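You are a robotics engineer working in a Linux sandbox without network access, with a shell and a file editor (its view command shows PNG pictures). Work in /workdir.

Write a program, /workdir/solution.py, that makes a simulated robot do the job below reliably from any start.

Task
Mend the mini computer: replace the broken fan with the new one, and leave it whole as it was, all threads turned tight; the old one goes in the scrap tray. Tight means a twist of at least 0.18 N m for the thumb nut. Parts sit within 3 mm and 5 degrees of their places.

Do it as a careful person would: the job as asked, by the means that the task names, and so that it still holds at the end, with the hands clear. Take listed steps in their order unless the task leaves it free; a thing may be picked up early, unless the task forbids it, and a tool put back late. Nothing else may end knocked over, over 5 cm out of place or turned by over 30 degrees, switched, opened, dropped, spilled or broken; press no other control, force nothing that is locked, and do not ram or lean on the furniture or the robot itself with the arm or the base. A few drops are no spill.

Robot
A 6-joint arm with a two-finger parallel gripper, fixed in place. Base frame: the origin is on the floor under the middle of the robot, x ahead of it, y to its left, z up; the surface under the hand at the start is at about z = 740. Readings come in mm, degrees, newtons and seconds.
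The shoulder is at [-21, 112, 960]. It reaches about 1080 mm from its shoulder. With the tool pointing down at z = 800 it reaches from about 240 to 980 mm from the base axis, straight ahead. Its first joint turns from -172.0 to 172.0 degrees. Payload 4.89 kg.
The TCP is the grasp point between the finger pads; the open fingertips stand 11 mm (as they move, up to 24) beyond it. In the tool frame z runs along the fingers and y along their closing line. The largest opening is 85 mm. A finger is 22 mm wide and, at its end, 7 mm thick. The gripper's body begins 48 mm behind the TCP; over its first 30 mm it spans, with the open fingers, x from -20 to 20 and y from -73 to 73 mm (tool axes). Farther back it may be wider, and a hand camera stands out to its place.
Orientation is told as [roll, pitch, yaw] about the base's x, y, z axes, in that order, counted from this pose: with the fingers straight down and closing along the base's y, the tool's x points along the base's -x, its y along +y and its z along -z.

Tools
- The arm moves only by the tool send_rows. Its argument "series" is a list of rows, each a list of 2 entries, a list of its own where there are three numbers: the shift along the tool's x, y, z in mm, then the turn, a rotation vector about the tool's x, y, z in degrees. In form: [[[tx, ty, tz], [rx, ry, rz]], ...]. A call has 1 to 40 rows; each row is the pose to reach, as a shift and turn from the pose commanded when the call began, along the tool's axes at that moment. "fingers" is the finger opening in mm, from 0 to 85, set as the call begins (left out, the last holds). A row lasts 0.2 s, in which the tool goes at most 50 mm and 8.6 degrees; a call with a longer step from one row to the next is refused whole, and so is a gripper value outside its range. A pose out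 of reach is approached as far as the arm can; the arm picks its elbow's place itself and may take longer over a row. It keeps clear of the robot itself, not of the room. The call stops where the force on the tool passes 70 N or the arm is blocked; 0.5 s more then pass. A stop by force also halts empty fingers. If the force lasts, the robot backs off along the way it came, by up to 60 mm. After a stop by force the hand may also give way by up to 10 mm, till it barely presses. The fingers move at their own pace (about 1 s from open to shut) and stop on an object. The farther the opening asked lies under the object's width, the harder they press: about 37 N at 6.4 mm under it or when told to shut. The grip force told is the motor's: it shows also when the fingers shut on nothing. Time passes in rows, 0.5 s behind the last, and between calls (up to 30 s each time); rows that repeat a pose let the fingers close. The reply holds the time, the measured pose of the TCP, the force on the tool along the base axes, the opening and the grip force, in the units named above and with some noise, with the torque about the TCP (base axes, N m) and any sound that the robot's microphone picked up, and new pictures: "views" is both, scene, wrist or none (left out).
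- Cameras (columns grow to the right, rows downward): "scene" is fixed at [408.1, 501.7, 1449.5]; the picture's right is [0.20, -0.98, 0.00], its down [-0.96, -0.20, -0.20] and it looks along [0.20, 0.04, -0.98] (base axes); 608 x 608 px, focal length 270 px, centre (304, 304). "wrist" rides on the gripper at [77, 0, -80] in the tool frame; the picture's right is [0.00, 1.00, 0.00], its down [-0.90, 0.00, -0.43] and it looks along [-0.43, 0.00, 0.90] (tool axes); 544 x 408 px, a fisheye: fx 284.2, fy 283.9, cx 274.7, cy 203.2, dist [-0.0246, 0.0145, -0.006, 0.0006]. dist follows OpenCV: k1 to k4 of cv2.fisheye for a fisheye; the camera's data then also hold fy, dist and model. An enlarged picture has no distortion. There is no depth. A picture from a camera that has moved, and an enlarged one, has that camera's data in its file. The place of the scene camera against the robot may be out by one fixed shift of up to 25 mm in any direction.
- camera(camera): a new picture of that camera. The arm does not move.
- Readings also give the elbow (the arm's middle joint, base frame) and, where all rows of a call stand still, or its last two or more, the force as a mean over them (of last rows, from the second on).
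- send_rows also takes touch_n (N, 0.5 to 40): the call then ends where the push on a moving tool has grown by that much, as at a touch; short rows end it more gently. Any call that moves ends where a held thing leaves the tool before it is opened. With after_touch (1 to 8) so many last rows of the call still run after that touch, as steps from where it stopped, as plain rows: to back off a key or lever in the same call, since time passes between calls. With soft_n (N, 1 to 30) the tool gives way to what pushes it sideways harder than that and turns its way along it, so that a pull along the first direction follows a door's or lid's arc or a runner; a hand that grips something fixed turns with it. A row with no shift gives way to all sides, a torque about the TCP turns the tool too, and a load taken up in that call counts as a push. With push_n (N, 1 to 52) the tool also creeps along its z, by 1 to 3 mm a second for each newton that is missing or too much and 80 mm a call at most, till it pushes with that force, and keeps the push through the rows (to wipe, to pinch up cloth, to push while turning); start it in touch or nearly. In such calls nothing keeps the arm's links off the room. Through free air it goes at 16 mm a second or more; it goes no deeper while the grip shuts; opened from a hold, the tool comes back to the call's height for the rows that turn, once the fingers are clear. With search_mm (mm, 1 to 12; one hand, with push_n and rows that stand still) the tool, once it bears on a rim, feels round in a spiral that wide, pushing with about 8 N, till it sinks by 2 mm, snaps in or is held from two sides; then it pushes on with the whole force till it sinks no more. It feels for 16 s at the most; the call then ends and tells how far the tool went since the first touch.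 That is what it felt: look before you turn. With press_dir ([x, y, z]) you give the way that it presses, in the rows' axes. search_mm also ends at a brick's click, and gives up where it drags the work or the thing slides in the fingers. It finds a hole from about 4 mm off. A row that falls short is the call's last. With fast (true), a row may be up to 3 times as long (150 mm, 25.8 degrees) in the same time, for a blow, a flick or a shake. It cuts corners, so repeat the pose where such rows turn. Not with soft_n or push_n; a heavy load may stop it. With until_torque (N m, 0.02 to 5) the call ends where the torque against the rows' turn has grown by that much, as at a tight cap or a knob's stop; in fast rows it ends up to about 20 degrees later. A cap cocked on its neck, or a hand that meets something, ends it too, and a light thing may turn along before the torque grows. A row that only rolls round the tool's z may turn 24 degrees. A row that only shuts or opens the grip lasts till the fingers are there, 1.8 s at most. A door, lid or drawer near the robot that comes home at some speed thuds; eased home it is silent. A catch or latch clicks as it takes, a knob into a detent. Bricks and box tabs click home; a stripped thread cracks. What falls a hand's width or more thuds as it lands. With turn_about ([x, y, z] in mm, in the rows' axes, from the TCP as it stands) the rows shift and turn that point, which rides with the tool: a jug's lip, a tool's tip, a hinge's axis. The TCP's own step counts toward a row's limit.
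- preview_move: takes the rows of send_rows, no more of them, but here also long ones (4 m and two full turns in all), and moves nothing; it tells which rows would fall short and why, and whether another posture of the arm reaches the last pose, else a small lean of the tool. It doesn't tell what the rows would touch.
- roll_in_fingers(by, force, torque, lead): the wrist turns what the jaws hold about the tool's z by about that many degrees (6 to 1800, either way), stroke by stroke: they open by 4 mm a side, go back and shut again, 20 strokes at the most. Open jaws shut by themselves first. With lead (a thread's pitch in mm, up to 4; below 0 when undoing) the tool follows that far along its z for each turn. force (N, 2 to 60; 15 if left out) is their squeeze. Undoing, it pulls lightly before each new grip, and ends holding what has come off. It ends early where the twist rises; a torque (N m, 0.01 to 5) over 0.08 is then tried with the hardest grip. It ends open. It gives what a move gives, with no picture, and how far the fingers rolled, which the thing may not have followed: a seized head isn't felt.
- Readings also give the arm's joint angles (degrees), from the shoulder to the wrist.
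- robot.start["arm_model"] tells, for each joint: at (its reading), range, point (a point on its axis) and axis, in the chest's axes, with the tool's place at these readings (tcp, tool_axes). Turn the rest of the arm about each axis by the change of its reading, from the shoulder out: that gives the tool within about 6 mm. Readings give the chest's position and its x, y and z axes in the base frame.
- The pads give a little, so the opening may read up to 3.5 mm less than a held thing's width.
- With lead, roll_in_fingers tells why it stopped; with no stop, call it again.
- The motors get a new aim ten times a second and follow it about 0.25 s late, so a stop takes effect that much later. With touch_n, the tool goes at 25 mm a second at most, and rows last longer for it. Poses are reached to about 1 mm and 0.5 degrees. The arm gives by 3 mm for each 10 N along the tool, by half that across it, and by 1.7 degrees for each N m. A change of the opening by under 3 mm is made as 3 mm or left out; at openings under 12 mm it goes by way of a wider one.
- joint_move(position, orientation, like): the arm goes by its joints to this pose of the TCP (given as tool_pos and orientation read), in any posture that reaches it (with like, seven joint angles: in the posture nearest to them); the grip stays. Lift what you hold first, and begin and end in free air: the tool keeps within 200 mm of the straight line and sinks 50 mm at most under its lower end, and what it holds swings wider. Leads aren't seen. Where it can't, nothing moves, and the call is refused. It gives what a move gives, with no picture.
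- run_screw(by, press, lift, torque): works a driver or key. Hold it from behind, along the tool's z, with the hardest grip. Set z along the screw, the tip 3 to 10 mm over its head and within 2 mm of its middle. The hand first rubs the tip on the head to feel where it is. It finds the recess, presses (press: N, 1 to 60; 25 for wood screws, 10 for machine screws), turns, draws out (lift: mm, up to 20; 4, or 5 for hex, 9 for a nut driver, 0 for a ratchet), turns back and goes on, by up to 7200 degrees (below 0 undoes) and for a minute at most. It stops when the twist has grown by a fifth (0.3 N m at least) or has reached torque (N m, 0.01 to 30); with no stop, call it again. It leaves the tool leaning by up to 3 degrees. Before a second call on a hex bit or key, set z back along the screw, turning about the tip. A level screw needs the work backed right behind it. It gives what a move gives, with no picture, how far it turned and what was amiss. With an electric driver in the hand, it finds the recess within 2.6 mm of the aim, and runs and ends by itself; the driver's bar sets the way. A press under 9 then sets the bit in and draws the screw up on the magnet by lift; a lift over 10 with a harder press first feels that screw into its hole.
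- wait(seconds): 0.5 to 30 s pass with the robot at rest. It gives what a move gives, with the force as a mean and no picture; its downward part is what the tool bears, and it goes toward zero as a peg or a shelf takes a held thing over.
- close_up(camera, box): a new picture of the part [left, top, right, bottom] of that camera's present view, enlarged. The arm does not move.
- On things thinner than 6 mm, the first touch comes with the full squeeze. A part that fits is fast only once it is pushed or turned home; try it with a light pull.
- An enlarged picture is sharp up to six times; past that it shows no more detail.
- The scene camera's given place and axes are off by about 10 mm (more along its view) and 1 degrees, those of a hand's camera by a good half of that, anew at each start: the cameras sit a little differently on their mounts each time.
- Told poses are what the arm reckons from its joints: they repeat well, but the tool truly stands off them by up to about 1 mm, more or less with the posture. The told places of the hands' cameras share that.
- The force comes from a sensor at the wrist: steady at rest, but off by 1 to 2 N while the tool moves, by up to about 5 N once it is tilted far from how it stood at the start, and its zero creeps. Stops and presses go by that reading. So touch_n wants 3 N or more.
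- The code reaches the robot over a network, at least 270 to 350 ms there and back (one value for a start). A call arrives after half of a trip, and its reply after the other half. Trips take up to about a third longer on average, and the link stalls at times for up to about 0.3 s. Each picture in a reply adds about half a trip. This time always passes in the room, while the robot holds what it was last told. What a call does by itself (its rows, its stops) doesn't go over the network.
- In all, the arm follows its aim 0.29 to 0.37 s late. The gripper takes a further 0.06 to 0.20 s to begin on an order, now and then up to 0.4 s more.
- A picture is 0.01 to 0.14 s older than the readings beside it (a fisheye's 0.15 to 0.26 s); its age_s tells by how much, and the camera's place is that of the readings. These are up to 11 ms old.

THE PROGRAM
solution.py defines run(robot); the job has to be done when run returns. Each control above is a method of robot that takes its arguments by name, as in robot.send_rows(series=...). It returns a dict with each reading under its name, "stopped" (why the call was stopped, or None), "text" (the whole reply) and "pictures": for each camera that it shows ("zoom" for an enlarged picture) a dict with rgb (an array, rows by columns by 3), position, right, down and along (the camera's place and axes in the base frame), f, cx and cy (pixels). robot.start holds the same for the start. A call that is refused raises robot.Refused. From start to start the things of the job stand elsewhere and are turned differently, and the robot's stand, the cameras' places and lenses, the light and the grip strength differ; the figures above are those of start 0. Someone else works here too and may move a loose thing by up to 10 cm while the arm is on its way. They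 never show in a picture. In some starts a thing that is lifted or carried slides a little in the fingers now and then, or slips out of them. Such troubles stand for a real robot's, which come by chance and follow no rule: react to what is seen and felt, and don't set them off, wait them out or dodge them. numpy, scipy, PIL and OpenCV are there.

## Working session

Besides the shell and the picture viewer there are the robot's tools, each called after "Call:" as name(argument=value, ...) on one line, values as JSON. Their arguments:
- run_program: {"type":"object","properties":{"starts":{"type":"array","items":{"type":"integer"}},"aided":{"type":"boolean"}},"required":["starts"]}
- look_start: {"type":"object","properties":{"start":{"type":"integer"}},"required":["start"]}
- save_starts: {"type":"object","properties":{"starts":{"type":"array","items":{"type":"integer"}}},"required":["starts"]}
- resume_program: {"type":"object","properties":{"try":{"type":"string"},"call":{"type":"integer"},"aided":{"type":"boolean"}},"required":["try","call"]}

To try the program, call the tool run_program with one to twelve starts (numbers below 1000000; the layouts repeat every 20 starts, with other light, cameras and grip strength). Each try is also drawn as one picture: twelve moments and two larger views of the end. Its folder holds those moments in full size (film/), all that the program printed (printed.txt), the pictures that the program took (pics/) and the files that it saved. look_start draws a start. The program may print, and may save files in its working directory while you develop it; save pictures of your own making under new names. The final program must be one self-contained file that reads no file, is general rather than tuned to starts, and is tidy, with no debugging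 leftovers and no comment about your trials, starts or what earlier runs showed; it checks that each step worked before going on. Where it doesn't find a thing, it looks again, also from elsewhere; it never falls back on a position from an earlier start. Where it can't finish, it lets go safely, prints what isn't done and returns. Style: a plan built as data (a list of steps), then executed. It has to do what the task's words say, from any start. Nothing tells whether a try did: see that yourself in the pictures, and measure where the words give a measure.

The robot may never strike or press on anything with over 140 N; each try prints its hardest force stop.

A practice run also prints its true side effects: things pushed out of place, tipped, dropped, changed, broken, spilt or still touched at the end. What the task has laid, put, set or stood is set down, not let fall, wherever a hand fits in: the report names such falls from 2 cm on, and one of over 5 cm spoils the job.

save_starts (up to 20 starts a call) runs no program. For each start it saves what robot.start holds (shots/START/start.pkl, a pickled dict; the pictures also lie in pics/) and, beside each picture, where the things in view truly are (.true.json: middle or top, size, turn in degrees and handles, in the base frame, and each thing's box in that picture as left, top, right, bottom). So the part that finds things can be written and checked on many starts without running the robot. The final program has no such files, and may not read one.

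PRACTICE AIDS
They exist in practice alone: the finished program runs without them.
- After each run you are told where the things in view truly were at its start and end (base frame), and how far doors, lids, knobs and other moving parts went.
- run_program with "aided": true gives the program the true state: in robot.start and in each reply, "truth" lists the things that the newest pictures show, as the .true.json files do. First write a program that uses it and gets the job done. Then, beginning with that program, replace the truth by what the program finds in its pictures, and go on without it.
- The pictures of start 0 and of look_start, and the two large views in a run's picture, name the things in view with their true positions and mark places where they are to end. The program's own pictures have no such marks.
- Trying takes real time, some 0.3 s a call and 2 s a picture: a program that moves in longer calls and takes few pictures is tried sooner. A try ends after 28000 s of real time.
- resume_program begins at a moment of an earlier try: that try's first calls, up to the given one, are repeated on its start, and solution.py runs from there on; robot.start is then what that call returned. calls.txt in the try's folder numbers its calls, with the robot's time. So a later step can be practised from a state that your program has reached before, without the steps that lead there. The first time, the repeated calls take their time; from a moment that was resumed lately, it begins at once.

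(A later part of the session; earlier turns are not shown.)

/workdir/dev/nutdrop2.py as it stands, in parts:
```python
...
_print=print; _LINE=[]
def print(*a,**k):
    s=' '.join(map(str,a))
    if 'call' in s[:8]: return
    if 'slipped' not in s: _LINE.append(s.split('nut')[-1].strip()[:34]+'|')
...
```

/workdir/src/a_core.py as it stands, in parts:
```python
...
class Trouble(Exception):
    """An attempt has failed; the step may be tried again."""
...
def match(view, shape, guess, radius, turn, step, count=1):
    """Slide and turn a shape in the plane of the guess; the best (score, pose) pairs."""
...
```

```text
truly, at the end (base frame, mm): new fan middle [650.0, 489.0, 747.0], turned 70.0 degrees; drive caddy middle [734.0, 301.0, 783.0], turned -92.0 degrees; red brace middle [734.0, 301.0, 792.0], turned -92.0 degrees; blue air duct middle [756.0, 300.0, 767.0], turned -92.0 degrees; thumb nut middle [716.0, 370.0, 791.0], turned -112.0 degrees; thumb nut middle [660.0, 239.0, 757.0], turned 40.0 degrees; scrap tray top [808.0, 530.0, 744.0], turned -90.0 degrees; open computer case middle [734.0, 301.0, 772.0], turned -92.0 degrees
8, -51.51, 1.75] [-0.1, -| 687 tNone camera {'camera': 'wrist| 688 tNone close_up {'camera': 'wri| 689 t1660.9 send_rows {'series': 9| err [-3.68, -51.11, 1.75] [0.0, -0| 690 t1662.1 send_rows {'series': 7| err [-48.12, 35.47, 1.75] [0.5, -0| 691 tNone camera {'camera': 'wrist| 692 tNone close_up {'camera': 'wri| 693 t1690.5 send_rows {'series': 6| err [-48.32, 35.27, 1.65] [-0.1, 0| 694 t1692.0 send_rows {'series': 7| err [8.42, -5.93, -5.55] [-0.1, 0.| 695 tNone camera {'camera': 'wrist| refine NUT [178.59, 59.57, 740.55,| refine NUT [176.16, -23.94, 740.55| refine NUT [475.44, 81.18, 740.55,| refine NUT [195.12, 28.62,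 740.55,| refine NUT [191.42, -3.37, 740.55,| refine NUT [238.7, 210.7, 740.55, | 696 t1697.4 send_rows {'series': 1| err [-424.66, 149.04, -9.35] [-0.1| 697 tNone camera {'camera': 'wrist| refine NUT [649.26, 483.32, 740.55| refine NUT [669.34, 479.3, 740.55,| refine NUT [757.72, 483.32, 740.55| refine NUT [629.17, 483.32, 740.55| refine NUT [611.37, 509.63, 740.55| refine NUT [609.08, 487.48, 740.55| 698 t1701.4 send_rows {'series': 1| err [-158.76, 160.04, -7.55] [-0.1| 699 tNone camera {'camera': 'wrist| 700 t1705.8 send_rows {'series': 1| err [-468.76, 170.44, -9.95] [0.2,| 701 tNone camera {'camera': 'wrist| refine NUT [528.32, 619.56, 740.55| refine NUT [491.32, 574.03, 740.55| refine NUT [607.99, 622.4, 740.55,| refine NUT [636.45, 622.4, 740.55,| refine NUT [619.38, 622.4, 740.55,| refine NUT [596.61, 622.4, 740.55,| 702 t1708.4 send_rows {'series': 4| err [-468.46, 170.44, -9.55] [-0.2| 703 t1711.7 send_rows {'series': 1| err [-227.96, 282.23, -8.15] [-0.3| 704 tNone camera {'camera': 'wrist| refine NUT [524.84, 349.52, 740.55| refine NUT [619.01, 32.31, 740.55,| refine NUT [534.75, 342.09, 740.55| refine NUT [579.36, 168.61, 740.55| 705 t1716.2 send_rows {'series': 1| err [-389.76, 15.24, -8.35] [-0.2,| 706 tNone camera {'camera': 'wrist| refine NUT [644.53, 372.95, 740.55| refine NUT [544.73, 447.09, 740.55| refine NUT [422.12, 672.35, 740.55| refine NUT [424.97, 478.45, 740.55| refine NUT [570.39, 606.77, 740.55| 707 t1721.0 send_rows {'series': 1| err [-30.76, 145.44, -6.05] [-0.2,| 708 tNone camera {'camera': 'wrist| refine NUT [287.94, 150.65, 740.55| refine NUT [277.98, 147.94, 740.55| refine NUT [540.98, 201.99, 740.55| refine NUT [575.63, 248.48, 740.55| refine NUT [618.45, 197.76, 740.55| refine NUT [278.92, 125.18, 740.55| [291.78, 85.43, 740.55, -0.0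, 0.0,| @708[-435,-229,7]t0 is not to be seen')| is not to be seen.|

start 4: the program ran to its end; ended at 1516 s after 602 calls; force stops 0; side effects: none; picture: runs/025_start4/film.png
truly, at the start (base frame, mm): new fan middle [647.0, 373.0, 747.0], turned 57.0 degrees; drive caddy middle [738.0, 200.0, 783.0], turned -90.0 degrees; red brace middle [738.0, 200.0, 792.0], turned -90.0 degrees; blue air duct middle [761.0, 200.0, 767.0], turned -90.0 degrees; thumb nut middle [738.0, 268.0, 803.0], turned -90.0 degrees; thumb nut middle [738.0, 132.0, 803.0], turned -90.0 degrees; scrap tray top [808.0, 430.0, 744.0], turned -90.0 degrees
truly, at the end (base frame, mm): new fan middle [647.0, 373.0, 747.0], turned 57.0 degrees; drive caddy middle [738.0, 201.0, 783.0], turned -90.0 degrees; red brace middle [738.0, 201.0, 792.0], turned -90.0 degrees; blue air duct middle [761.0, 201.0, 767.0], turned -90.0 degrees; thumb nut middle [660.0, 20.0, 747.0], turned -165.0 degrees; thumb nut middle [660.0, 72.0, 747.0], turned -105.0 degrees; scrap tray top [808.0, 430.0, 744.0], turned -90.0 degrees; open computer case middle [738.0, 200.0, 772.0], turned -90.0 degrees; new display panel middle [728.0, -255.0, 765.0], turned 0.0 degrees; mini computer leaflet middle [991.0, 315.0, 873.0], turned -92.0 degrees; scrap tray middle [808.0, 430.0, 755.0], turned -90.0 degrees
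wrist| 586 tNone close_up {'camera': 'wri| refine NUT [667.23, 248.77, 750.75| refine NUT [667.27, 248.8, 750.76,| refine NUT [667.29, 248.79, 750.75| refine NUT [667.28, 248.8, 750.75,| refine NUT [667.19, 248.78, 750.75| refine NUT [667.27, 248.79, 750.75| refine NUT [667.21, 248.76, 750.75| refine NUT [667.27, 248.79, 750.75| refine NUT [667.19, 248.73, 750.75| refine NUT [667.27, 248.78, 750.75| refine NUT [667.22, 248.72, 750.75| refine NUT [667.27, 248.78, 750.75| refine NUT [667.34, 248.84, 750.77| refine NUT [667.25, 248.78, 750.76| refine NUT [667.23, 248.72, 750.75| refine NUT [667.28, 248.79, 750.75| refine NUT [667.27, 248.72, 750.76| refine NUT [667.27, 248.78, 750.75| refine NUT [667.24, 248.75, 750.74| refine NUT [667.27, 248.79, 750.75| refine NUT [667.24, 248.78, 750.76| refine NUT [667.27, 248.79, 750.75| refine NUT [667.21, 248.77, 750.74| refine NUT [667.27, 248.78, 750.75| refine NUT [667.2, 248.79, 750.75,| refine NUT [667.27, 248.78, 750.75| refine NUT [667.21, 248.79, 750.75| refine NUT [667.27, 248.79, 750.76| [667.27, 248.8, 750.76, -0.39, 0.3| @586[-70,48,17]t1 587 t1476.6 send_rows {'series': 5| err [-0.86, 0.12, 0.12] [-0.3, -0.| 588 t1478.9 send_rows {'series': 7| err [-0.8, 0.39, 0.12] [0.1, 0.0, | 589 tNone close_up {'camera': 'wri| refine NUT [667.05, 248.6, 751.56,| refine NUT [667.05, 248.6, 751.56,| refine NUT [667.02, 258.01, 752.05| 590 t1481.6 send_rows {'series': 5| err [-0.66, 0.56, 0.07] [-0.14, -0| 591 t1482.9 send_rows {'series': 2| err [-0.42, 0.45, 0.32] [-0.24, -0| 592 t1484.2 send_rows {'series': 2| err [-0.19, 0.59, -0.39] [-0.04, -| 593 t1486.7 send_rows {'series': 8| err [-0.34, -0.19, 0.21] [-0.04, -| 594 t1488.4 send_rows {'series': 1| err [-0.34, -0.19, 0.21] [-0.04, -| 595 t1490.7 send_rows {'series': 7| err [-0.54,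 -0.29, 0.16] [-0.04, -| 596 tNone close_up {'camera': 'wri| (667.0, 248.0, 776.0) -147.0 0| refine NUT [666.87, 247.95, 770.07| refine NUT [666.69, 247.96, 770.22| 597 t1501.0 send_rows {'series': 4| err [-0.22, -0.08, 0.03] [-0.2, -0| 598 t1507.5 send_rows {'series': 2| err [0.13, -0.3, -0.27] [-0.2, -0.| 599 t1509.9 send_rows {'series': 1| 600 t1511.3 send_rows {'series': 1| err [0.03, -0.1, 0.0] [-0.2, -0.2,| 601 t1515.8 send_rows {'series': 1| err [-0.57, -0.1, 0.22] [-0.2, -0.| 602 tNone close_up {'camera': 'wri| (660.0, 20.0, 747.0) -165.0 0| refine NUT [660.48, 19.73, 740.39,| refine NUT [660.48, 19.73, 740.39,| refine NUT [657.81, 29.08, 740.38,| ===== move state 602 mount [-81.32|

start 5: the program ran to its end; ended at 1466 s after 600 calls; force stops 0; side effects: none; picture: runs/025_start5/film.png
truly, at the start (base frame, mm): new fan middle [686.0, 452.0, 747.0], turned -114.0 degrees; drive caddy middle [738.0, 300.0, 783.0], turned -90.0 degrees; red brace middle [738.0, 300.0, 792.0], turned -90.0 degrees; blue air duct middle [761.0, 300.0, 767.0], turned -90.0 degrees; thumb nut middle [738.0, 368.0, 803.0], turned -90.0 degrees; thumb nut middle [738.0, 232.0, 803.0], turned -90.0 degrees; scrap tray top [808.0, 530.0, 744.0], turned -90.0 degrees
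truly, at the end (base frame, mm): new fan middle [686.0, 452.0, 747.0], turned -114.0 degrees; drive caddy middle [734.0, 302.0, 783.0], turned -91.0 degrees; red brace middle [734.0, 302.0, 792.0], turned -91.0 degrees; blue air duct middle [757.0, 301.0, 767.0], turned -92.0 degrees; thumb nut middle [661.0, 175.0, 747.0], turned -39.0 degrees; thumb nut middle [658.0, 240.0, 757.0], turned 60.0 degrees; scrap tray top [808.0, 530.0, 744.0], turned -90.0 degrees; open computer case middle [734.0, 302.0, 772.0], turned -92.0 degrees; new display panel middle [728.0, -155.0, 765.0], turned 0.0 degrees; mini computer leaflet middle [986.0, 331.0, 873.0], turned -93.0 degrees; scrap tray middle [808.0, 530.0, 755.0], turned -90.0 degrees
T [735.27, 369.45, 820.16| refine NUT [735.26, 369.45, 820.15| [735.21, 369.51, 802.17, -0.11, 0.| @573[0,68,69]t0 has fallen onto its stud')| has fallen onto its stud.| 574 t1397.8 send_rows {'series': 1| err [0.75, 0.61, 0.54] [-0.1, -0.2| 575 t1399.9 send_rows {'series': 6| err [0.21, 0.47, -0.26] [0.1, 0.1,| 576 tNone close_up {'camera': 'wri| refine CASE [733.57, 301.55, 739.7| refine CASE [733.57, 301.55, 739.7| refine CASE [733.78, 309.78, 739.7| 577 tNone close_up {'camera': 'wri| refine NUT [735.27, 369.84, 802.18| refine NUT [735.26, 369.83, 802.18| refine NUT [731.55, 365.55, 802.17| 578 t1402.9 send_rows {'series': 4| err [0.73, 0.86, 0.45] [0.1, 0.1, | 579 t1404.2 send_rows {'series': 2| err [0.84, 0.57, -0.03] [0.17, 0.1| 580 t1405.5 send_rows {'series': 2| err [1.07, 0.44, -0.28] [0.24, 0.2| 581 t1408.0 send_rows {'series': 8| err [1.27, 0.64, 0.52] [0.24, 0.24| 582 t1409.6 send_rows {'series': 1| err [1.27, 0.64, 0.72] [0.24, 0.34| 583 t1413.5 send_rows {'series': 1| err [0.87, 0.34, 0.15] [0.2, 0.1, | 584 t1414.8 send_rows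 {'series': 2| err [0.77, 0.84, -0.8] [0.3, 0.1, | 585 t1416.0 send_rows {'series': 1| err [1.07, 0.94, 0.55] [0.2, 0.1, | 586 t1420.1 send_rows {'series': 1| err [0.97, 1.04, 0.45] [0.04, -0.0| 587 t1424.8 send_rows {'series': 1| err [1.07, 0.74, 0.17] [0.2, 0.1, | 588 t1426.2 send_rows {'series': 2| err [0.97, 0.64, 0.12] [0.2, 0.1, | 589 t1427.5 send_rows {'series': 2| err [0.97, 0.54, 0.37] [0.2, 0.1, | 590 t1428.8 send_rows {'series': 2| err [0.87, 0.64, 0.42] [0.2, 0.1, | 591 t1430.2 send_rows {'series': 2| err [0.87, 0.64, 0.37] [0.2, 0.1, | 592 t1432.1 send_rows {'series': 5| err [0.77, 0.64, 0.47] [0.2, 0.1, | 593 tNone close_up {'camera': 'wri| true drive caddy (734.0, 302.0, 78| true red brace (734.0, 302.0, 792.| (736.0, 370.0, 819.0) 154.0 0| refine NUT [735.69, 370.0, 812.5, | refine NUT [735.67, 369.99, 812.49| 594 t1442.8 send_rows {'series': 4| err [1.07, 0.83, -0.07] [-0.0, -0.| 595 t1452.4 send_rows {'series': 4| err [0.2, 0.8, -0.17] [-0.0, -0.1,| 596 t1457.1 send_rows {'series': 1| err [0.2, 1.13, 0.33] [-0.0, -0.1,| 597 t1459.7 send_rows {'series': 1| 598 t1461.2 send_rows {'series': 1| err [0.1, 1.03, -0.1] [-0.0, -0.1,| 599 t1465.8 send_rows {'series': 1| err [-0.1, 1.23, 0.24] [-0.0, -0.1| 600 tNone close_up {'camera': 'wri| (661.0, 175.0, 747.0) -39.0 0| refine NUT [660.52, 175.1, 739.77,| refine NUT [660.52, 175.1, 739.77,| refine NUT [665.18, 172.48, 739.76| ===== move state 600 mount [-83.53|

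start 6: the program ran to its end; ended at 1665 s after 711 calls; force stops 0; side effects: none; picture: runs/025_start6/film.png
truly, at the start (base frame, mm): new fan middle [536.0, 475.0, 747.0], turned 120.0 degrees; drive caddy middle [688.0, 300.0, 783.0], turned -90.0 degrees; red brace middle [688.0, 300.0, 792.0], turned -90.0 degrees; blue air duct middle [711.0, 300.0, 767.0], turned -90.0 degrees; thumb nut middle [688.0, 368.0, 803.0], turned -90.0 degrees; thumb nut middle [688.0, 232.0, 803.0], turned -90.0 degrees; scrap tray top [658.0, 555.0, 744.0], turned -99.0 degrees; open computer case middle [688.0, 300.0, 772.0], turned -90.0 degrees; mini computer leaflet middle [902.0, 183.0, 873.0], turned -89.0 degrees
truly, at the end (base frame, mm): new fan middle [536.0, 475.0, 747.0], turned 120.0 degrees; drive caddy middle [685.0, 301.0, 783.0], turned -91.0 degrees; red brace middle [685.0, 301.0, 792.0], turned -91.0 degrees; blue air duct middle [707.0, 301.0, 767.0], turned -91.0 degrees; thumb nut middle [612.0, 374.0, 760.0], turned 109.0 degrees; thumb nut middle [612.0, 239.0, 757.0], turned 143.0 degrees; scrap tray top [658.0, 555.0, 744.0], turned -99.0 degrees; scrap tray middle [658.0, 555.0, 755.0], turned -99.0 degrees; open computer case middle [685.0, 301.0, 772.0], turned -91.0 degrees
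, 35.33, 740.16,| refine NUT [238.51, 78.9, 740.16, | refine NUT [496.71, -59.45, 740.16| refine NUT [482.12, 172.94, 740.16| refine NUT [490.45, 177.11, 740.16| refine NUT [498.79, -88.63, 740.16| [614.72, 573.34, 740.16, -0.0, -0.| @686[-77,270,7]t0 is not to be seen')| is not to be seen.| state 686 mount [-75.55, -4.09, 71| 687 t1608.8 send_rows {'series': 1| err [-2.52, 0.86, -0.56] [-0.1, 0.| 688 tNone camera {'camera': 'wrist| 689 tNone close_up {'camera': 'wri| 690 t1611.6 send_rows {'series': 4| err [-2.32, 0.76, 0.04] [-0.1, 0.2| 691 t1613.7 send_rows {'series': 6| err [-2.22, 0.98, -0.46] [-0.3, 0.| 692 tNone camera {'camera': 'wrist| 693 tNone close_up {'camera': 'wri| 694 t1617.7 send_rows {'series': 9| err [-2.42, 0.88, -0.46] [0.2, 0.1| 695 t1619.9 send_rows {'series': 7| err [-2.36, 1.26, -0.06] [0.1, -0.| 696 tNone camera {'camera': 'wrist| 697 tNone close_up {'camera': 'wri| 698 t1640.0 send_rows {'series': 6| err [-2.16, 1.56, -0.06] [0.0, 0.1| 699 t1642.2 send_rows {'series': 7| err [-2.12, 1.36, 0.44] [0.0, -0.1| 700 tNone camera {'camera': 'wrist| refine NUT [547.0, 491.04, 740.16,| refine NUT [539.71, 493.12, 740.16| refine NUT [556.38, 480.62, 740.16| refine NUT [552.21, 463.95, 740.16| refine NUT [516.79, 481.66, 740.16| refine NUT [640.01, 614.14, 740.16| 701 t1645.3 send_rows {'series': 6| err [-1.8, 0.99, 0.04] [-0.2, 0.2,| 702 tNone camera {'camera': 'wrist| refine NUT [515.56, 478.29, 740.16| refine NUT [547.81, 492.86, 740.16| 703 t1649.3 send_rows {'series': 1| err [-1.3, 1.59, 0.74] [-0.2, 0.2,| 704 tNone camera {'camera': 'wrist| refine NUT [596.3, 375.59, 740.16,| refine NUT [599.28, 235.18, 740.16| 705 t1653.7 send_rows {'series': 1| err [-1.2, 1.49, 0.24] [0.0, 0.2, | 706 tNone camera {'camera': 'wrist| refine NUT [556.76, 472.29, 740.16|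 refine NUT [530.87, 453.65, 740.16| refine NUT [617.52, 522.73, 740.16| 707 t1656.4 send_rows {'series': 4| err [-1.3, 1.29, 0.04] [-0.0, 0.2,| 708 t1659.7 send_rows {'series': 1| err [-1.4, 0.89, 1.04] [-0.2, -0.1| 709 tNone camera {'camera': 'wrist| 710 t1664.1 send_rows {'series': 1| err [-1.9, 0.99, -0.16] [-0.2, 0.1| 711 tNone camera {'camera': 'wrist| refine NUT [536.54, 495.81, 740.16| refine NUT [615.05, 574.65, 740.16| refine NUT [609.16, 515.87, 740.16| refine NUT [515.74, 476.06, 740.16| refine NUT [610.38, 537.75, 740.16| refine NUT [543.82, 494.77, 740.16| [609.16, 515.87, 740.16, -0.0, 0.0| @711[-81,213,7]t0 did not lie where it was lost')| did not lie where it was lost.|

start 7: the program ran to its end; ended at 2104 s after 843 calls; force stops 0; side effects: none; picture: runs/025_start7/film.png
truly, at the start (base frame, mm): new fan middle [547.0, 501.0, 747.0], turned 105.0 degrees; drive caddy middle [638.0, 250.0, 783.0], turned -90.0 degrees; red brace middle [638.0, 250.0, 792.0], turned -90.0 degrees; blue air duct middle [661.0, 250.0, 767.0], turned -90.0 degrees; thumb nut middle [638.0, 318.0, 803.0], turned -90.0 degrees; thumb nut middle [638.0, 182.0, 803.0], turned -90.0 degrees; scrap tray top [708.0, 480.0, 744.0], turned -90.0 degrees; new display panel middle [628.0, -205.0, 765.0], turned 0.0 degrees
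truly, at the end (base frame, mm): new fan middle [547.0, 501.0, 747.0], turned 105.0 degrees; drive caddy middle [638.0, 251.0, 783.0], turned -90.0 degrees; red brace middle [637.0, 251.0, 792.0], turned -90.0 degrees; blue air duct middle [661.0, 250.0, 767.0], turned -90.0 degrees; thumb nut middle [638.0, 318.0, 809.0], turned 173.0 degrees; thumb nut middle [593.0, 180.0, 756.0], turned 69.0 degrees; scrap tray top [708.0, 480.0, 744.0], turned -90.0 degrees; new display panel middle [628.0, -205.0, 765.0], turned 0.0 degrees; open computer case middle [638.0, 250.0, 772.0], turned -90.0 degrees
| refine NUT [187.19, 12.72, 740.01,| refine NUT [447.65, 105.14, 740.01| refine NUT [500.53, -187.35, 740.0| refine NUT [189.17, -60.75, 740.01| refine NUT [188.45, 69.96, 740.01,| [599.95, 263.73, 796.79, -173.92, | @816[-32,13,53]t123 is not to be seen')| is not to be seen.| state 816 mount [-80.34, 4.83, 80.| 817 t2038.5 send_rows {'series': 1| err [-0.25, 1.47, -0.11] [-0.1, 0.| 818 tNone camera {'camera': 'wrist| 819 tNone close_up {'camera': 'wri| 820 t2041.5 send_rows {'series': 4| err [-0.05, 1.27, -0.01] [-0.2, 0.| 821 t2043.6 send_rows {'series': 6| err [-0.55, 1.29, -0.41] [-0.1, 0.| 822 tNone camera {'camera': 'wrist| 823 tNone close_up {'camera': 'wri| 824 t2047.5 send_rows {'series': 9| err [-0.05, 0.89, -0.31] [0.2, -0.| 825 t2049.9 send_rows {'series': 7| err [-0.49, 0.88, -0.11] [-0.1, 0.| 826 tNone camera {'camera': 'wrist| 827 tNone close_up {'camera': 'wri| 828 t2074.4 send_rows {'series': 6| err [-0.69, 0.88, -0.11] [-0.2, 0.| 829 t2076.7 send_rows {'series': 7| err [-0.15, 0.87, 0.19] [0.1, -0.2| 830 tNone camera {'camera': 'wrist| refine NUT [715.1, 344.3, 740.01, | 831 t2080.0 send_rows {'series': 7| err [-0.09, 1.35, -0.61] [0.0, -0.| 832 tNone camera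 {'camera': 'wrist| refine NUT [531.19, 514.12, 740.01| 833 t2084.0 send_rows {'series': 1| err [-0.99, 0.85, -0.11] [0.0, 0.0| 834 tNone camera {'camera': 'wrist| refine NUT [545.89, 179.91, 740.01| 835 t2088.6 send_rows {'series': 1| err [-0.29, 1.15, -0.71] [0.0, 0.0| 836 tNone camera {'camera': 'wrist| refine NUT [565.25, 491.85, 740.01| refine NUT [537.31, 483.26, 740.01| refine NUT [531.94, 515.5, 740.01,| 837 t2091.2 send_rows {'series': 4| err [-0.19, 1.05, 0.09] [-0.1, 0.0| 838 t2094.6 send_rows {'series': 1| err [-0.89, 0.15, -0.41] [0.0, 0.0| 839 tNone camera {'camera': 'wrist| 840 t2099.0 send_rows {'series': 1| err [-0.59, 1.15, -0.31] [0.2, -0.| 841 tNone camera {'camera': 'wrist| refine NUT [562.08, 501.16, 740.01| refine NUT [491.94, 557.27, 740.01| refine NUT [548.05, 495.77, 740.01| refine NUT [558.84, 516.27, 740.01| refine NUT [527.02, 507.53, 740.01| 842 t2103.8 send_rows {'series': 1| err [-0.99, 1.35, 0.09] [0.2, -0.1| 843 tNone camera {'camera': 'wrist| refine NUT [189.23, -2.31, 740.01,| refine NUT [188.41, 12.11, 740.01,| refine NUT [453.19, 108.58, 740.01| refine NUT [445.62, 105.34, 740.01| refine NUT [441.29, -116.33, 740.0| refine NUT [189.0, 70.43, 740.01, | [599.95, 263.73, 796.79, -173.92, | @843[-32,13,53]t123 is not to be seen')| is not to be seen.|

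start 8: the program ran to its end; ended at 2188 s after 864 calls; force stops 0; side effects: none; picture: runs/025_start8/film.png
truly, at the start (base frame, mm): new fan middle [524.0, 338.0, 747.0], turned -100.0 degrees; drive caddy middle [638.0, 200.0, 783.0], turned -90.0 degrees; red brace middle [638.0, 200.0, 792.0], turned -90.0 degrees; blue air duct middle [661.0, 200.0, 767.0], turned -90.0 degrees; thumb nut middle [638.0, 268.0, 803.0], turned -90.0 degrees; thumb nut middle [638.0, 132.0, 803.0], turned -90.0 degrees; scrap tray top [708.0, 430.0, 744.0], turned -90.0 degrees; scrap tray middle [708.0, 430.0, 755.0], turned -90.0 degrees; open computer case middle [638.0, 200.0, 772.0], turned -90.0 degrees
truly, at the end (base frame, mm): new fan middle [524.0, 338.0, 747.0], turned -100.0 degrees; drive caddy middle [634.0, 202.0, 783.0], turned -91.0 degrees; red brace middle [634.0, 202.0, 792.0], turned -91.0 degrees; blue air duct middle [657.0, 201.0, 767.0], turned -91.0 degrees; thumb nut middle [556.0, 257.0, 762.0], turned -114.0 degrees; thumb nut middle [591.0, 149.0, 753.0], turned 158.0 degrees; scrap tray top [708.0, 430.0, 744.0], turned -90.0 degrees; new display panel middle [628.0, -255.0, 765.0], turned 0.0 degrees; open computer case middle [634.0, 202.0, 772.0], turned -91.0 degrees
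.2| refine NUT [474.57, -236.39, 740.2| refine NUT [474.57, 120.62, 740.22| [557.92, 259.57, 751.14, 22.82, 79| @837[-71,56,12]t80 is not to be seen')| is not to be seen.| state 837 mount [-70.6, 3.67, 78.0| 838 t2120.8 send_rows {'series': 1| err [-0.22, 0.33, -2.72] [0.0, 0.0| 839 tNone camera {'camera': 'wrist| 840 tNone close_up {'camera': 'wri| 841 t2123.9 send_rows {'series': 4| err [-0.22, 0.33, -2.62] [0.0, 0.0| 842 t2126.1 send_rows {'series': 6| err [0.08, 0.45, -2.92] [-0.1, 0.1| 843 tNone camera {'camera': 'wrist| 844 tNone close_up {'camera': 'wri| 845 t2130.3 send_rows {'series': 9| err [0.28, 0.45, -2.62] [0.1, 0.2,| 846 t2132.7 send_rows {'series': 7| err [0.04, 0.34, -2.72] [0.2, -0.1| 847 tNone camera {'camera': 'wrist| 848 tNone close_up {'camera': 'wri| refine NUT [545.39, 263.07, 751.25| refine NUT [545.41, 262.68, 751.43| refine NUT [545.47, 263.04, 750.21| 849 t2156.9 send_rows {'series': 6| err [-0.16, 0.44, -2.62] [0.0, 0.1| 850 t2159.3 send_rows {'series': 7| err [0.08, 0.63, -2.42] [0.1, 0.0,| 851 tNone camera {'camera': 'wrist| refine NUT [511.0, 353.4, 740.22, | 852 t2162.5 send_rows {'series': 6| err [-0.16, 0.69, -2.22] [0.1, 0.1| 853 tNone camera {'camera': 'wrist| refine NUT [511.48, 353.13, 740.22| 854 t2166.6 send_rows {'series': 1| err [-0.26, 0.49, -2.42] [0.1, 0.0| 855 tNone camera {'camera': 'wrist| refine NUT [554.51, -106.27, 740.2| refine NUT [541.44, 132.6, 740.22,| 856 t2171.2 send_rows {'series': 1| err [-0.76, 0.79, -2.72] [0.1, 0.1| 857 tNone camera {'camera': 'wrist| refine NUT [539.17, 352.59, 740.22| 858 t2174.0 send_rows {'series': 4| err [-0.66, 0.59, -2.62] [0.1, 0.1| 859 t2177.4 send_rows {'series': 1| err [0.04, -0.01, -2.42] [-0.1, 0.| 860 tNone camera {'camera': 'wrist| 861 t2181.9 send_rows {'series': 1| err [-0.36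, 0.19, -2.12] [-0.0, 0.| 862 tNone camera {'camera': 'wrist| refine NUT [537.66, 331.5, 740.22,| refine NUT [509.45, 352.4, 740.22,| refine NUT [523.03, 332.55, 740.22| refine NUT [517.81, 209.24, 740.22| refine NUT [465.56, 508.1, 740.22,| refine NUT [516.16, 499.87, 740.22| 863 t2186.8 send_rows {'series': 1| err [0.04, 0.19, -2.12] [-0.0, 0.3| 864 tNone camera {'camera': 'wrist| refine NUT [190.31, -22.94, 740.22| refine NUT [190.35, -42.13, 740.22| refine NUT [479.82, -241.66, 740.2| refine NUT [474.6, 120.67, 740.22,| refine NUT [472.51, -235.39, 740.2| refine NUT [191.48, 3.16, 740.22, | [557.92, 259.57, 751.14, 22.82, 79| @864[-71,56,12]t80 is not to be seen')| is not to be seen.|

start 9: the program ran to its end; ended at 1083 s after 445 calls; force stops 0; side effects: none; picture: runs/025_start9/film.png
truly, at the start (base frame, mm): new fan middle [559.0, 450.0, 747.0], turned -140.0 degrees; drive caddy middle [638.0, 300.0, 783.0], turned -90.0 degrees; red brace middle [638.0, 300.0, 792.0], turned -90.0 degrees; blue air duct middle [661.0, 300.0, 767.0], turned -90.0 degrees; thumb nut middle [638.0, 368.0, 803.0], turned -90.0 degrees; thumb nut middle [638.0, 232.0, 803.0], turned -90.0 degrees; scrap tray top [708.0, 530.0, 744.0], turned -90.0 degrees
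truly, at the end (base frame, mm): new fan middle [559.0, 450.0, 747.0], turned -140.0 degrees; drive caddy middle [637.0, 300.0, 783.0], turned -90.0 degrees; red brace middle [638.0, 300.0, 792.0], turned -90.0 degrees; blue air duct middle [660.0, 300.0, 767.0], turned -90.0 degrees; thumb nut middle [564.0, 336.0, 763.0], turned -132.0 degrees; thumb nut middle [565.0, 236.0, 757.0], turned -134.0 degrees; scrap tray top [708.0, 530.0, 744.0], turned -90.0 degrees; open computer case middle [637.0, 300.0, 772.0], turned -90.0 degrees; scrap tray middle [708.0, 530.0, 755.0], turned -90.0 degrees; mini computer leaflet middle [880.0, 226.0, 873.0], turned -86.0 degrees
{'series': 9| err [0.49, 0.68, -0.56] [0.1, 0.3,| 417 t1010.4 send_rows {'series': 7| err [1.05, 0.47, 0.14] [0.3, 0.3, | 418 tNone camera {'camera': 'wrist| 419 tNone close_up {'camera': 'wri| refine NUT [571.75, 329.4, 761.74,| refine NUT [571.76, 329.38, 761.75| refine NUT [571.78, 329.42, 761.76| refine NUT [571.76, 329.38, 761.74| refine NUT [558.31, 341.41, 761.95| refine NUT [558.32, 341.42, 761.97| refine NUT [558.32, 341.4, 761.94,| refine NUT [558.31, 341.42, 761.97| [558.32, 341.42, 761.97, -95.67, 8| @419[-74,37,22]t91 420 t1023.9 send_rows {'series': 6| err [0.95, 0.47, 0.24] [-0.3, 0.4,| 421 t1026.1 send_rows {'series': 6| err [0.98, 0.48, 0.34] [-0.7, 0.1,| 422 t1028.2 send_rows {'series': 4| err [0.89, -0.06, 0.34] [-0.7, 0.1| 423 t1033.1 send_rows {'series': 2| 424 t1035.0 send_rows {'series': 1| err [0.79, 0.44, 1.4] [-0.5, -0.0,| 425 t1036.6 send_rows {'series': 6| had no room for the fingers round | had no room for the fingers round | state 425 mount [-77.88, -3.42, 79| 426 t1040.0 send_rows {'series': 1| err [0.8, 0.38, 0.44] [-0.4, 0.3, | 427 t1042.0 send_rows {'series': 5| err [0.43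, 0.08, 0.54] [-0.3, 0.1,| 428 tNone camera {'camera': 'wrist| 429 tNone close_up {'camera': 'wri| 430 t1045.2 send_rows {'series': 4| err [0.63, 0.88, 0.24] [-0.3, -0.3| 431 t1047.4 send_rows {'series': 6| err [1.13, 0.5, -0.26] [-0.3, -0.1| 432 tNone camera {'camera': 'wrist| 433 tNone close_up {'camera': 'wri| 434 t1051.5 send_rows {'series': 9| err [1.43, 0.4, -0.16] [0.1, 0.3, | 435 t1054.0 send_rows {'series': 7| err [0.89, 0.48, 0.04] [0.3, 0.2, | 436 tNone camera {'camera': 'wrist| 437 tNone close_up {'camera': 'wri| refine NUT [571.83, 328.6, 762.43,| refine NUT [571.87, 328.57, 762.45| refine NUT [571.86, 328.6, 762.45,| refine NUT [571.88, 328.57, 762.46| refine NUT [558.38, 340.62, 762.41| refine NUT [558.4, 340.63, 762.4, | refine NUT [558.39, 340.63, 762.41| refine NUT [558.4, 340.63, 762.4, | refine NUT [558.39, 340.63, 762.41| refine NUT [558.4, 340.63, 762.4, | [558.4, 340.63, 762.4, -90.47, 82.| @437[-74,36,23]t90 438 t1067.1 send_rows {'series': 6| err [0.79, 0.38, 0.14] [-0.3, 0.5,| 439 t1069.3 send_rows {'series': 6| err [1.1, 0.07, -0.06] [-0.2, 0.1,| 440 t1071.3 send_rows {'series': 4| err [0.5, 0.23, 0.24] [-0.2, 0.1, | 441 t1076.2 send_rows {'series': 2| 442 t1077.3 send_rows {'series': 1| err [1.3, 0.13, 1.4] [-0.2, -0.1, | 443 t1078.4 send_rows {'series': 6| had no room for the fingers round | had no room for the fingers round |

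start 10: the program ran to its end; ended at 1448 s after 579 calls; force stops 0; side effects: none; picture: runs/025_start10/film.png
truly, at the start (base frame, mm): new fan middle [547.0, 451.0, 747.0], turned -69.0 degrees; drive caddy middle [638.0, 250.0, 783.0], turned -90.0 degrees; red brace middle [638.0, 250.0, 792.0], turned -90.0 degrees; blue air duct middle [661.0, 250.0, 767.0], turned -90.0 degrees; thumb nut middle [638.0, 318.0, 803.0], turned -90.0 degrees; thumb nut middle [638.0, 182.0, 803.0], turned -90.0 degrees; scrap tray top [708.0, 480.0, 744.0], turned -90.0 degrees; open computer case middle [638.0, 250.0, 772.0], turned -90.0 degrees
truly, at the end (base frame, mm): new fan middle [547.0, 451.0, 747.0], turned -69.0 degrees; drive caddy middle [636.0, 249.0, 783.0], turned -90.0 degrees; red brace middle [636.0, 249.0, 792.0], turned -90.0 degrees; blue air duct middle [659.0, 249.0, 767.0], turned -91.0 degrees; thumb nut middle [564.0, 122.0, 747.0], turned 45.0 degrees; thumb nut middle [561.0, 175.0, 757.0], turned 67.0 degrees; scrap tray top [708.0, 480.0, 744.0], turned -90.0 degrees; open computer case middle [636.0, 249.0, 772.0], turned -91.0 degrees; mini computer leaflet middle [870.0, 177.0, 873.0], turned -84.0 degrees; new display panel middle [628.0, -205.0, 765.0], turned 0.0 degrees; scrap tray middle [708.0, 480.0, 755.0], turned -90.0 degrees
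, 750.55| refine NUT [583.28, 309.83, 750.54| refine NUT [583.21, 309.85, 750.55| refine NUT [583.27, 309.85, 750.54| refine NUT [583.21, 309.85, 750.55| refine NUT [583.3, 309.87, 750.56,| refine NUT [583.21, 309.86, 750.55| refine NUT [583.37, 309.93, 750.6,| refine NUT [583.23, 309.85, 750.54| refine NUT [583.27, 309.87, 750.64| refine NUT [583.24, 309.86, 750.54| refine NUT [583.21, 309.93, 750.59| refine NUT [583.23, 309.85, 750.54| [583.21, 309.85, 750.55, -0.07, -0| @556[-54,60,18]t0 557 t1393.7 send_rows {'series': 6| err [-0.01, 0.74, 1.82] [-0.1, -0.| 558 t1395.9 send_rows {'series': 6| err [0.16, 0.36, 1.52] [-0.3, -0.2| 559 tNone close_up {'camera': 'wri| refine NUT [582.89, 309.48, 751.32| refine NUT [582.89, 309.48, 751.32| refine NUT [574.18, 306.2, 749.52,| 560 t1398.8 send_rows {'series': 5| err [0.55, 0.6, 2.11] [-0.16, -0.0| 561 t1400.2 send_rows {'series': 2| err [0.54, 0.02, 1.29] [-0.28, -0.| 562 t1401.5 send_rows {'series': 2| err [-0.26, 0.14, 1.45] [-0.39, -0| 563 t1404.2 send_rows {'series': 8| TROUBLE Trouble("the arm was stopp| Trying to move: the arm was stoppe| 564 t1408.7 send_rows {'series': 1| err [-0.22, 0.65, -0.08] [0.01, -0| 565 t1410.4 send_rows {'series': 4| err [0.48, 0.01, -0.18] [-0.3, -0.| 566 tNone close_up {'camera': 'wri| refine NUT [582.82, 309.43, 751.63| refine NUT [582.82, 309.43, 751.63| refine NUT [571.63, 306.48, 754.06| 567 t1413.5 send_rows {'series': 5| err [-0.17, 0.35, 0.1] [-0.26, 0.0| 568 t1414.8 send_rows {'series': 2| err [-0.29, 0.4, 0.37] [0.06, -0.2| 569 t1416.1 send_rows {'series': 2| err [0.48, 0.31, -0.42] [-0.28, -0| 570 t1418.6 send_rows {'series': 8| err [0.62, 0.41, 0.98] [-0.08, -0.| 571 t1420.1 send_rows {'series': 1| err [0.42, 0.71, 0.88] [-0.08, -0.| 572 t1422.4 send_rows {'series': 7| err [0.22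, 0.51, 0.24] [-0.08, -0.| 573 tNone close_up {'camera': 'wri| (583.0, 310.0, 772.0) 55.0 0| refine NUT [582.6, 309.48, 765.63,| refine NUT [582.73, 309.51, 765.51| 574 t1433.3 send_rows {'series': 4| err [-0.02, 0.55, -0.17] [-0.2, -0| 575 t1439.0 send_rows {'series': 2| err [0.39, 0.77, -0.37] [-0.2, -0.| 576 t1441.5 send_rows {'series': 1| 577 t1443.0 send_rows {'series': 1| err [0.69, 0.67, 0.0] [-0.2, -0.1,| 578 t1447.3 send_rows {'series': 1| err [-0.01, 0.87, 0.32] [-0.2, -0.| 579 tNone close_up {'camera': 'wri| (564.0, 122.0, 747.0) 45.0 0| refine NUT [564.42, 121.64, 739.89| refine NUT [564.42, 121.64, 739.89| refine NUT [558.33, 123.67, 739.88| ===== move state 579 mount [-78.22|

start 11: the program ran to its end; ended at 1518 s after 605 calls; force stops 0; side effects: none; picture: runs/025_start11/film.png
truly, at the start (base frame, mm): new fan middle [560.0, 406.0, 747.0], turned 36.0 degrees; drive caddy middle [688.0, 200.0, 783.0], turned -90.0 degrees; red brace middle [688.0, 200.0, 792.0], turned -90.0 degrees; blue air duct middle [711.0, 200.0, 767.0], turned -90.0 degrees; thumb nut middle [688.0, 268.0, 803.0], turned -90.0 degrees; thumb nut middle [688.0, 132.0, 803.0], turned -90.0 degrees; scrap tray top [758.0, 430.0, 744.0], turned -90.0 degrees; open computer case middle [688.0, 200.0, 772.0], turned -90.0 degrees
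truly, at the end (base frame, mm): new fan middle [560.0, 406.0, 747.0], turned 36.0 degrees; drive caddy middle [688.0, 200.0, 783.0], turned -90.0 degrees; red brace middle [688.0, 200.0, 792.0], turned -90.0 degrees; blue air duct middle [711.0, 201.0, 767.0], turned -90.0 degrees; thumb nut middle [647.0, 262.0, 758.0], turned 102.0 degrees; thumb nut middle [616.0, 68.0, 752.0], turned 60.0 degrees; scrap tray top [758.0, 430.0, 744.0], turned -90.0 degrees; open computer case middle [688.0, 201.0, 772.0], turned -90.0 degrees; scrap tray middle [758.0, 430.0, 755.0], turned -90.0 degrees; mini computer leaflet middle [932.0, 277.0, 873.0], turned -93.0 degrees
 {'camera': 'wri| 577 t1442.2 send_rows {'series': 9| err [-0.23, 0.17, -0.4] [0.1, -0.1| 578 t1444.5 send_rows {'series': 7| err [-0.67, -0.15, 0.1] [-0.1, 0.0| 579 tNone camera {'camera': 'wrist| 580 tNone close_up {'camera': 'wri| refine NUT [635.6, 260.4, 758.62, | refine NUT [635.59, 260.41, 758.64| refine NUT [635.59, 260.44, 758.58| refine NUT [653.19, 263.96, 758.61| refine NUT [653.19, 263.96, 758.62| refine NUT [653.19, 263.94, 758.65| refine NUT [653.19, 263.97, 758.61| refine NUT [653.23, 264.0, 758.6, | refine NUT [653.19, 263.97, 758.62| [653.19, 263.97, 758.62, 90.41, 82| @580[-41,62,18]t90 581 t1458.5 send_rows {'series': 6| err [-0.67, 0.05, 0.3] [-0.2, -0.0| 582 t1460.7 send_rows {'series': 6| err [-0.69, -0.27, -0.6] [-0.2, -0| 583 t1462.6 send_rows {'series': 4| err [-0.39, -0.53, -0.1] [-0.1, -0| 584 t1467.7 send_rows {'series': 3| 585 t1469.6 send_rows {'series': 1| err [-0.49, -0.03, 1.4] [-0.1, 0.2| 586 t1471.2 send_rows {'series': 6| had no room for the fingers round | had no room for the fingers round | state 586 mount [-76.12, -1.91, 83| 587 t1474.7 send_rows {'series': 1| err [-0.33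, -0.17, 0.1] [0.2, -0.2| 588 t1476.6 send_rows {'series': 5| err [-0.74, 0.28, -0.2] [0.0, -0.2| 589 tNone camera {'camera': 'wrist| (647.0, 262.0, 758.0) 102.0 90| 590 tNone close_up {'camera': 'wri| 591 t1479.6 send_rows {'series': 4| err [-0.64, 0.28, -0.2] [-0.1, -0.| 592 t1481.7 send_rows {'series': 6| err [-0.44, 0.4, 0.1] [0.3, -0.1, | 593 tNone camera {'camera': 'wrist| 594 tNone close_up {'camera': 'wri| 595 t1485.7 send_rows {'series': 9| err [-0.34, 0.1, -0.0] [0.0, -0.1,| 596 t1488.0 send_rows {'series': 7| err [-0.68, -0.12, -0.5] [-0.2, 0.| 597 tNone camera {'camera': 'wrist| 598 tNone close_up {'camera': 'wri| refine NUT [653.68, 263.77, 758.29| refine NUT [653.67, 263.78, 758.41| refine NUT [653.67, 263.79, 758.37| refine NUT [653.67, 263.78, 758.4,| refine NUT [653.67, 263.78, 758.38| refine NUT [653.99, 264.25, 757.83| refine NUT [653.67, 263.79, 758.38| [653.67, 263.79, 758.38, 93.8, 82.| @598[-40,62,18]t91 599 t1502.1 send_rows {'series': 6| err [-0.58, -0.02, -0.4] [0.0, 0.1| 600 t1504.3 send_rows {'series': 6| err [-0.27, 0.21, -0.5] [-0.1, 0.2| 601 t1506.1 send_rows {'series': 4| err [0.14, 0.13, -0.2] [-0.1, 0.2,| 602 t1511.2 send_rows {'series': 3| 603 t1513.2 send_rows {'series': 1| err [-0.36, -0.27, 2.0] [0.0, -0.2| 604 t1514.7 send_rows {'series': 6| had no room for the fingers round | had no room for the fingers round |
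```

```bash
cd /workdir && python3 - <<'EOF'
s=open('dev/nutdrop2.py').read()
s=s.replace("""def print(*a,**k):
    s=""","""def print(*a,**k):
    if 'file' in k: return _print(*a,**k)
    s=""")
open('dev/nutdrop2.py','w').write(s)
import re,glob
for i in range(12):
    print('--',i)
    for l in open(f'runs/025_start{i}/printed.txt'):
        head=' '.join(l.split()[:2]); ev=[]
        for t in l.split('|'):
            t=t.strip()
            m=re.match(r'(@\d+\[\S+\]t\d+)',t)
            if m: ev.append(m[1])
            for key,short in (("had no room","room"),("had to be tipped over')","TIP"),("has fallen onto its stud')","stud"),("did not lie where it was lost')","far"),("is not to be seen')","unseen"),("was not where it had been')","moved"),("TROUBLE Trouble(\"the arm","stop"),("sat askew in the fingers')","askew"),("does not lie where it was put')","put"),("Stuck","STUCK"),("TROUBLE Trouble('the fingers","miss")):
                if key in t and not (ev and ev[-1]==short): ev.append(short)
        print(head,*ev)
EOF
```

```text
-- 0
91 ok @75[-24,-68,47]t0
156 ok @117[-19,-62,52]t90 TIP @141[-75,-138,7]t0
202 ok @182[-20,-68,50]t38
321 ok @248[-77,68,22]t41 room @267[-74,68,20]t36 room @286[-74,67,20]t21 room @305[-71,62,18]t0
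500 ok @347[-63,68,18]t0 room @366[-61,74,18]t0 room @386[-72,70,18]t0 room @406[-71,72,18]t1 room @426[-71,71,18]t0 room @445[-70,68,18]t0 room @464[-68,66,18]t0 room @484[-64,54,18]t0
637 ok @526[-53,69,18]t180 room @544[-46,53,16]t165 stop @563[-46,53,16]t165 askew @588[-123,52,7]t180 askew @613[-122,49,7]t180
-- 1
228 FAIL @78[-51,-74,17]t171 room @96[-44,-66,16]t164 room @114[-43,-67,16]t164 room @132[-42,-67,16]t165 room @150[-41,-64,16]t166 room @168[-41,-62,16]t166 room @186[-41,-62,15]t166 room @204[-41,-57,16]t166 room @222[-41,-53,15]t166 room
365 ok @277[-65,54,17]t0 @302[-140,53,7]t179 TIP @327[-86,-131,12]t90 TIP @350[-92,-160,7]t0
473 ok @391[-79,58,22]t84 @413[-117,-33,12]t90 @435[-122,-36,12]t90 TIP @458[-90,-129,7]t0
710 FAIL @508[-141,141,7]t0 far @535[-141,141,7]t0 unseen @555[-141,141,7]t0 far @582[-141,141,7]t0 unseen @609[-141,141,7]t0 unseen @629[-140,141,7]t0 far @656[-140,141,7]t0 unseen @683[-140,141,7]t0 unseen @710[-140,141,7]t0 unseen
-- 2
105 ok @83[0,-68,69]t0 stud
147 ok @131[-23,-68,47]t0
189 ok @173[-23,-68,47]t1
396 FAIL @236[-46,71,16]t41 room @255[-44,70,15]t29 room @274[-43,70,15]t23 room @293[-43,70,13]t1 room @313[-41,64,13]t1 room @332[-43,57,13]t2 room @351[-43,51,13]t1 room @370[-42,43,13]t1 room @389[-43,41,13]t2 room
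-- 3
244 FAIL @80[-72,-69,18]t1 room @99[-68,-73,17]t1 room @119[-69,-71,17]t1 room @139[-76,-70,17]t0 room @158[-75,-69,17]t1 room @178[-78,-67,17]t0 room @198[-71,-72,17]t1 room @218[-77,-67,17]t0 room @237[-76,-65,17]t1 room
461 ok @292[-69,73,22]t90 room @310[-69,73,22]t90 room @328[-68,73,22]t90 room @346[-68,74,22]t90 room @364[-66,63,22]t90 room @382[-66,63,22]t90 room @400[-63,54,23]t90 @422[-79,54,22]t85 TIP @446[-73,-137,7]t0
708 FAIL @487[-20,7,51]t119 room @519[-20,7,51]t119 unseen @546[-20,7,51]t119 unseen @573[-20,7,51]t119 unseen @600[-20,7,51]t119 unseen @627[-20,7,51]t119 unseen @654[-20,7,51]t119 unseen @681[-435,-229,7]t0 far @708[-435,-229,7]t0 unseen
-- 4
100 ok @74[0,-68,69]t0 stud
211 ok @125[-53,-57,17]t180 TIP @149[-75,-126,7]t179 TIP @173[-74,-132,12]t90 TIP @196[-70,-135,7]t0
298 ok @236[-127,-68,7]t180 TIP @260[-79,-136,12]t90 TIP @283[-69,-134,7]t0
500 ok @353[-57,73,17]t179 room @371[-55,67,18]t180 room @389[-51,59,17]t180 TIP @413[-110,-81,7]t180 askew @438[-119,-98,7]t180 TIP @462[-84,-177,12]t90 TIP @485[-69,-183,7]t0
559 ok @528[0,68,69]t0 stud
602 ok @586[-70,48,17]t1
-- 5
213 ok @81[-62,-68,18]t0 room @100[-60,-72,18]t0 room @119[-72,-69,17]t1 room @139[-71,-65,17]t1 room @158[-75,-61,18]t1 room @178[-75,-62,18]t1 room @198[-68,-56,18]t1
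343 FAIL @238[-67,-68,18]t1 room @257[-75,-66,17]t1 room @276[-79,-64,18]t1 stop room @336[-80,-66,18]t1 room
463 ok @390[-54,69,17]t1 room @409[-54,66,18]t0 room @428[-54,67,18]t1 room @447[-56,56,18]t0
546 ok @489[-57,72,23]t90 room @507[-59,63,22]t90 TIP @531[-74,-138,7]t0
600 ok @573[0,68,69]t0 stud
-- 6
186 ok @76[-70,-69,17]t1 room @96[-74,-67,18]t0 room @116[-75,-63,17]t0 room @135[-71,-60,18]t1 stop
324 FAIL @212[-77,-68,18]t0 room @231[-76,-68,17]t0 room @251[-78,-63,17]t0 stop room @317[-79,-63,17]t0 room
477 ok @371[-62,68,18]t0 room @391[-61,70,17]t0 room @410[-61,71,17]t0 room @429[-59,63,17]t0 @454[-56,62,17]t0 stop
711 FAIL @503[-78,69,21]t43 room @522[-76,70,20]t36 room @555[-77,270,7]t0 far @580[-78,273,7]t0 far @607[-78,273,7]t0 unseen @632[-77,270,7]t0 far @659[-77,270,7]t0 unseen @686[-77,270,7]t0 unseen @711[-81,213,7]t0 far
-- 7
150 ok @78[-52,-68,17]t0 room @97[-53,-72,18]t1 room @116[-54,-64,17]t0 room @135[-54,-62,17]t0
408 FAIL @192[-4,-68,79]t0 unseen @219[-4,-68,79]t0 unseen @246[-4,-68,79]t0 unseen @273[-4,-68,79]t0 unseen @300[-4,-68,79]t0 unseen @327[-4,-68,79]t0 unseen @354[-4,-68,79]t0 unseen @381[-4,-68,79]t0 unseen @408[-4,-68,79]t0 unseen
594 ok @455[-76,69,21]t41 room @474[-74,67,19]t35 room @509[-71,55,21]t35 unseen @520[-74,68,19]t28 room @539[-74,69,19]t22 room @558[-73,69,19]t16 room @578[-70,57,18]t1
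843 FAIL @620[-19,10,53]t123 room @654[-32,13,53]t123 unseen @681[-32,13,53]t123 unseen @708[-32,13,53]t123 unseen @735[-32,13,53]t123 unseen @762[-32,13,53]t123 unseen @789[-32,13,53]t123 unseen @816[-32,13,53]t123 unseen @843[-32,13,53]t123 unseen
-- 8
206 ok @72[-71,-68,18]t0 room @92[-72,-66,18]t1 room @112[-75,-63,18]t1 room @132[-75,-63,18]t1 room @152[-73,-64,18]t1 room @171[-78,-56,18]t1 room @191[-72,-51,18]t0
271 ok @232[15,-66,52]t89 TIP @256[-82,-138,7]t0
434 FAIL @296[-57,-68,17]t1 room @316[-55,-71,18]t1 room @336[-56,-67,18]t1 room @355[-50,-71,16]t31 room @374[-48,-70,15]t24 room @393[-49,-69,13]t1 room @412[-47,-51,13]t1 stop
633 ok @481[-52,69,17]t1 room @500[-54,71,18]t1 room @519[-57,65,17]t1 room @539[-57,67,18]t1 room @558[-58,72,17]t1 room @577[-68,68,17]t0 room @597[-72,65,17]t1 room @617[-72,62,18]t1
864 FAIL @659[-80,63,22]t79 stop @693[-80,63,22]t79 unseen @720[-80,63,22]t79 unseen @747[-80,63,22]t79 unseen @758[-80,63,22]t79 room @792[-70,54,22]t79 unseen @803[-84,58,12]t80 room @837[-71,56,12]t80 unseen @864[-71,56,12]t80 unseen
-- 9
107 ok @81[0,-68,69]t0 stud
245 FAIL @132[-71,-68,17]t0 room @152[-71,-67,18]t0 room @172[-71,-67,17]t0 room @191[-73,-65,17]t0 room @210[-72,-64,17]t0 stop
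443 FAIL @293[-74,40,22]t90 room @311[-74,38,23]t90 room @329[-74,38,23]t90 room @347[-74,38,23]t91 room @365[-74,38,23]t90 room @383[-74,37,22]t90 room @401[-74,36,23]t90 room @419[-74,37,22]t91 room @437[-74,36,23]t90 room
-- 10
95 ok @80[-105,-69,7]t0
282 FAIL @121[-74,-75,17]t1 room @141[-75,-75,17]t0 room @160[-75,-75,18]t2 room @179[-75,-74,18]t1 room @198[-75,-75,18]t2 room @217[-74,-75,17]t1 room @236[-75,-75,18]t2 room @256[-76,-74,18]t4 room @275[-77,-75,18]t1 room
354 ok @331[0,68,69]t0 stud
492 ok @380[-76,73,22]t45 room @399[-75,71,20]t34 room @418[-74,70,19]t23 room @437[-74,70,19]t14 room @456[-64,63,18]t1 room @476[-64,62,17]t0
579 ok @518[-53,69,18]t1 room @537[-53,67,17]t1 room @556[-54,60,18]t0 stop
-- 11
90 ok @74[-27,-67,47]t0
221 ok @115[-54,-60,17]t179 room @133[-47,-51,17]t160 TIP @157[-84,-126,7]t180 askew @182[-73,-132,12]t90 askew @206[-68,-133,7]t0
406 FAIL @247[-46,-68,16]t161 room @265[-44,-68,16]t164 room @283[-44,-67,16]t164 room @302[-46,-64,16]t162 room @320[-44,-63,16]t164 room @338[-45,-60,16]t164 room @356[-44,-59,16]t164 room @374[-45,-58,17]t163 room @392[-56,-46,17]t179 TIP
604 FAIL @454[-39,63,18]t90 room @472[-40,63,18]t90 room @490[-40,63,18]t90 room @508[-40,62,18]t90 room @526[-40,62,17]t90 room @544[-41,61,18]t90 room @562[-41,61,18]t90 room @580[-41,62,18]t90 room @598[-40,62,18]t91 room
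```

```bash
cd /workdir && head -c 600 runs/025_start3/calls.txt; echo; sed -n 84,92p runs/025_start3/calls.txt | cut -c1-700; ls runs/025_start3 | head -50 | tr '\n' ' '
```

```text
1 2.6 s send_rows
2 3.0 s camera
3 5.9 s send_rows
4 6.2 s close_up
5 8.2 s send_rows
6 10.6 s send_rows
7 10.9 s close_up
8 12.8 s send_rows
9 15.1 s send_rows
10 15.4 s close_up
11 17.5 s send_rows
12 19.6 s send_rows
13 20.0 s close_up
14 21.9 s send_rows
15 24.1 s send_rows
16 24.5 s close_up
17 30.7 s send_rows
18 32.9 s send_rows
19 34.7 s send_rows
20 37.0 s send_rows
21 39.0 s send_rows
22 41.5 s send_rows
23 44.6 s send_rows
24 44.9 s camera
25 49.2 s send_rows
26 49.6 s camera
27 53.5 s send_rows
28 56.6 s send_rows
29 56.9 s close_up
30 57.5 s close_up
31 59.8 s send_rows
32 61.5 s 
84 199.6 s send_rows
85 205.5 s send_rows
86 207.4 s send_rows
87 209.0 s send_rows
88 212.8 s send_rows
89 214.7 s send_rows
90 215.1 s camera
91 215.8 s close_up
92 217.7 s send_rows
calls.txt film film.png log.txt pics printed.txt solution.py state_106.pkl state_126.pkl state_146.pkl state_16.pkl state_165.pkl state_185.pkl state_2.pkl state_205.pkl state_21.pkl state_225.pkl state_246.pkl state_26.pkl state_281.pkl state_298.pkl state_316.pkl state_334.pkl state_352.pkl state_370.pkl state_388.pkl state_411.pkl state_435.pkl state_461.pkl state_476.pkl state_491.pkl state_519.pkl state_546.pkl state_573.pkl state_600.pkl state_627.pkl state_654.pkl state_681.pkl state_69.pkl state_708.pkl state_87.pkl views.pkl 
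```

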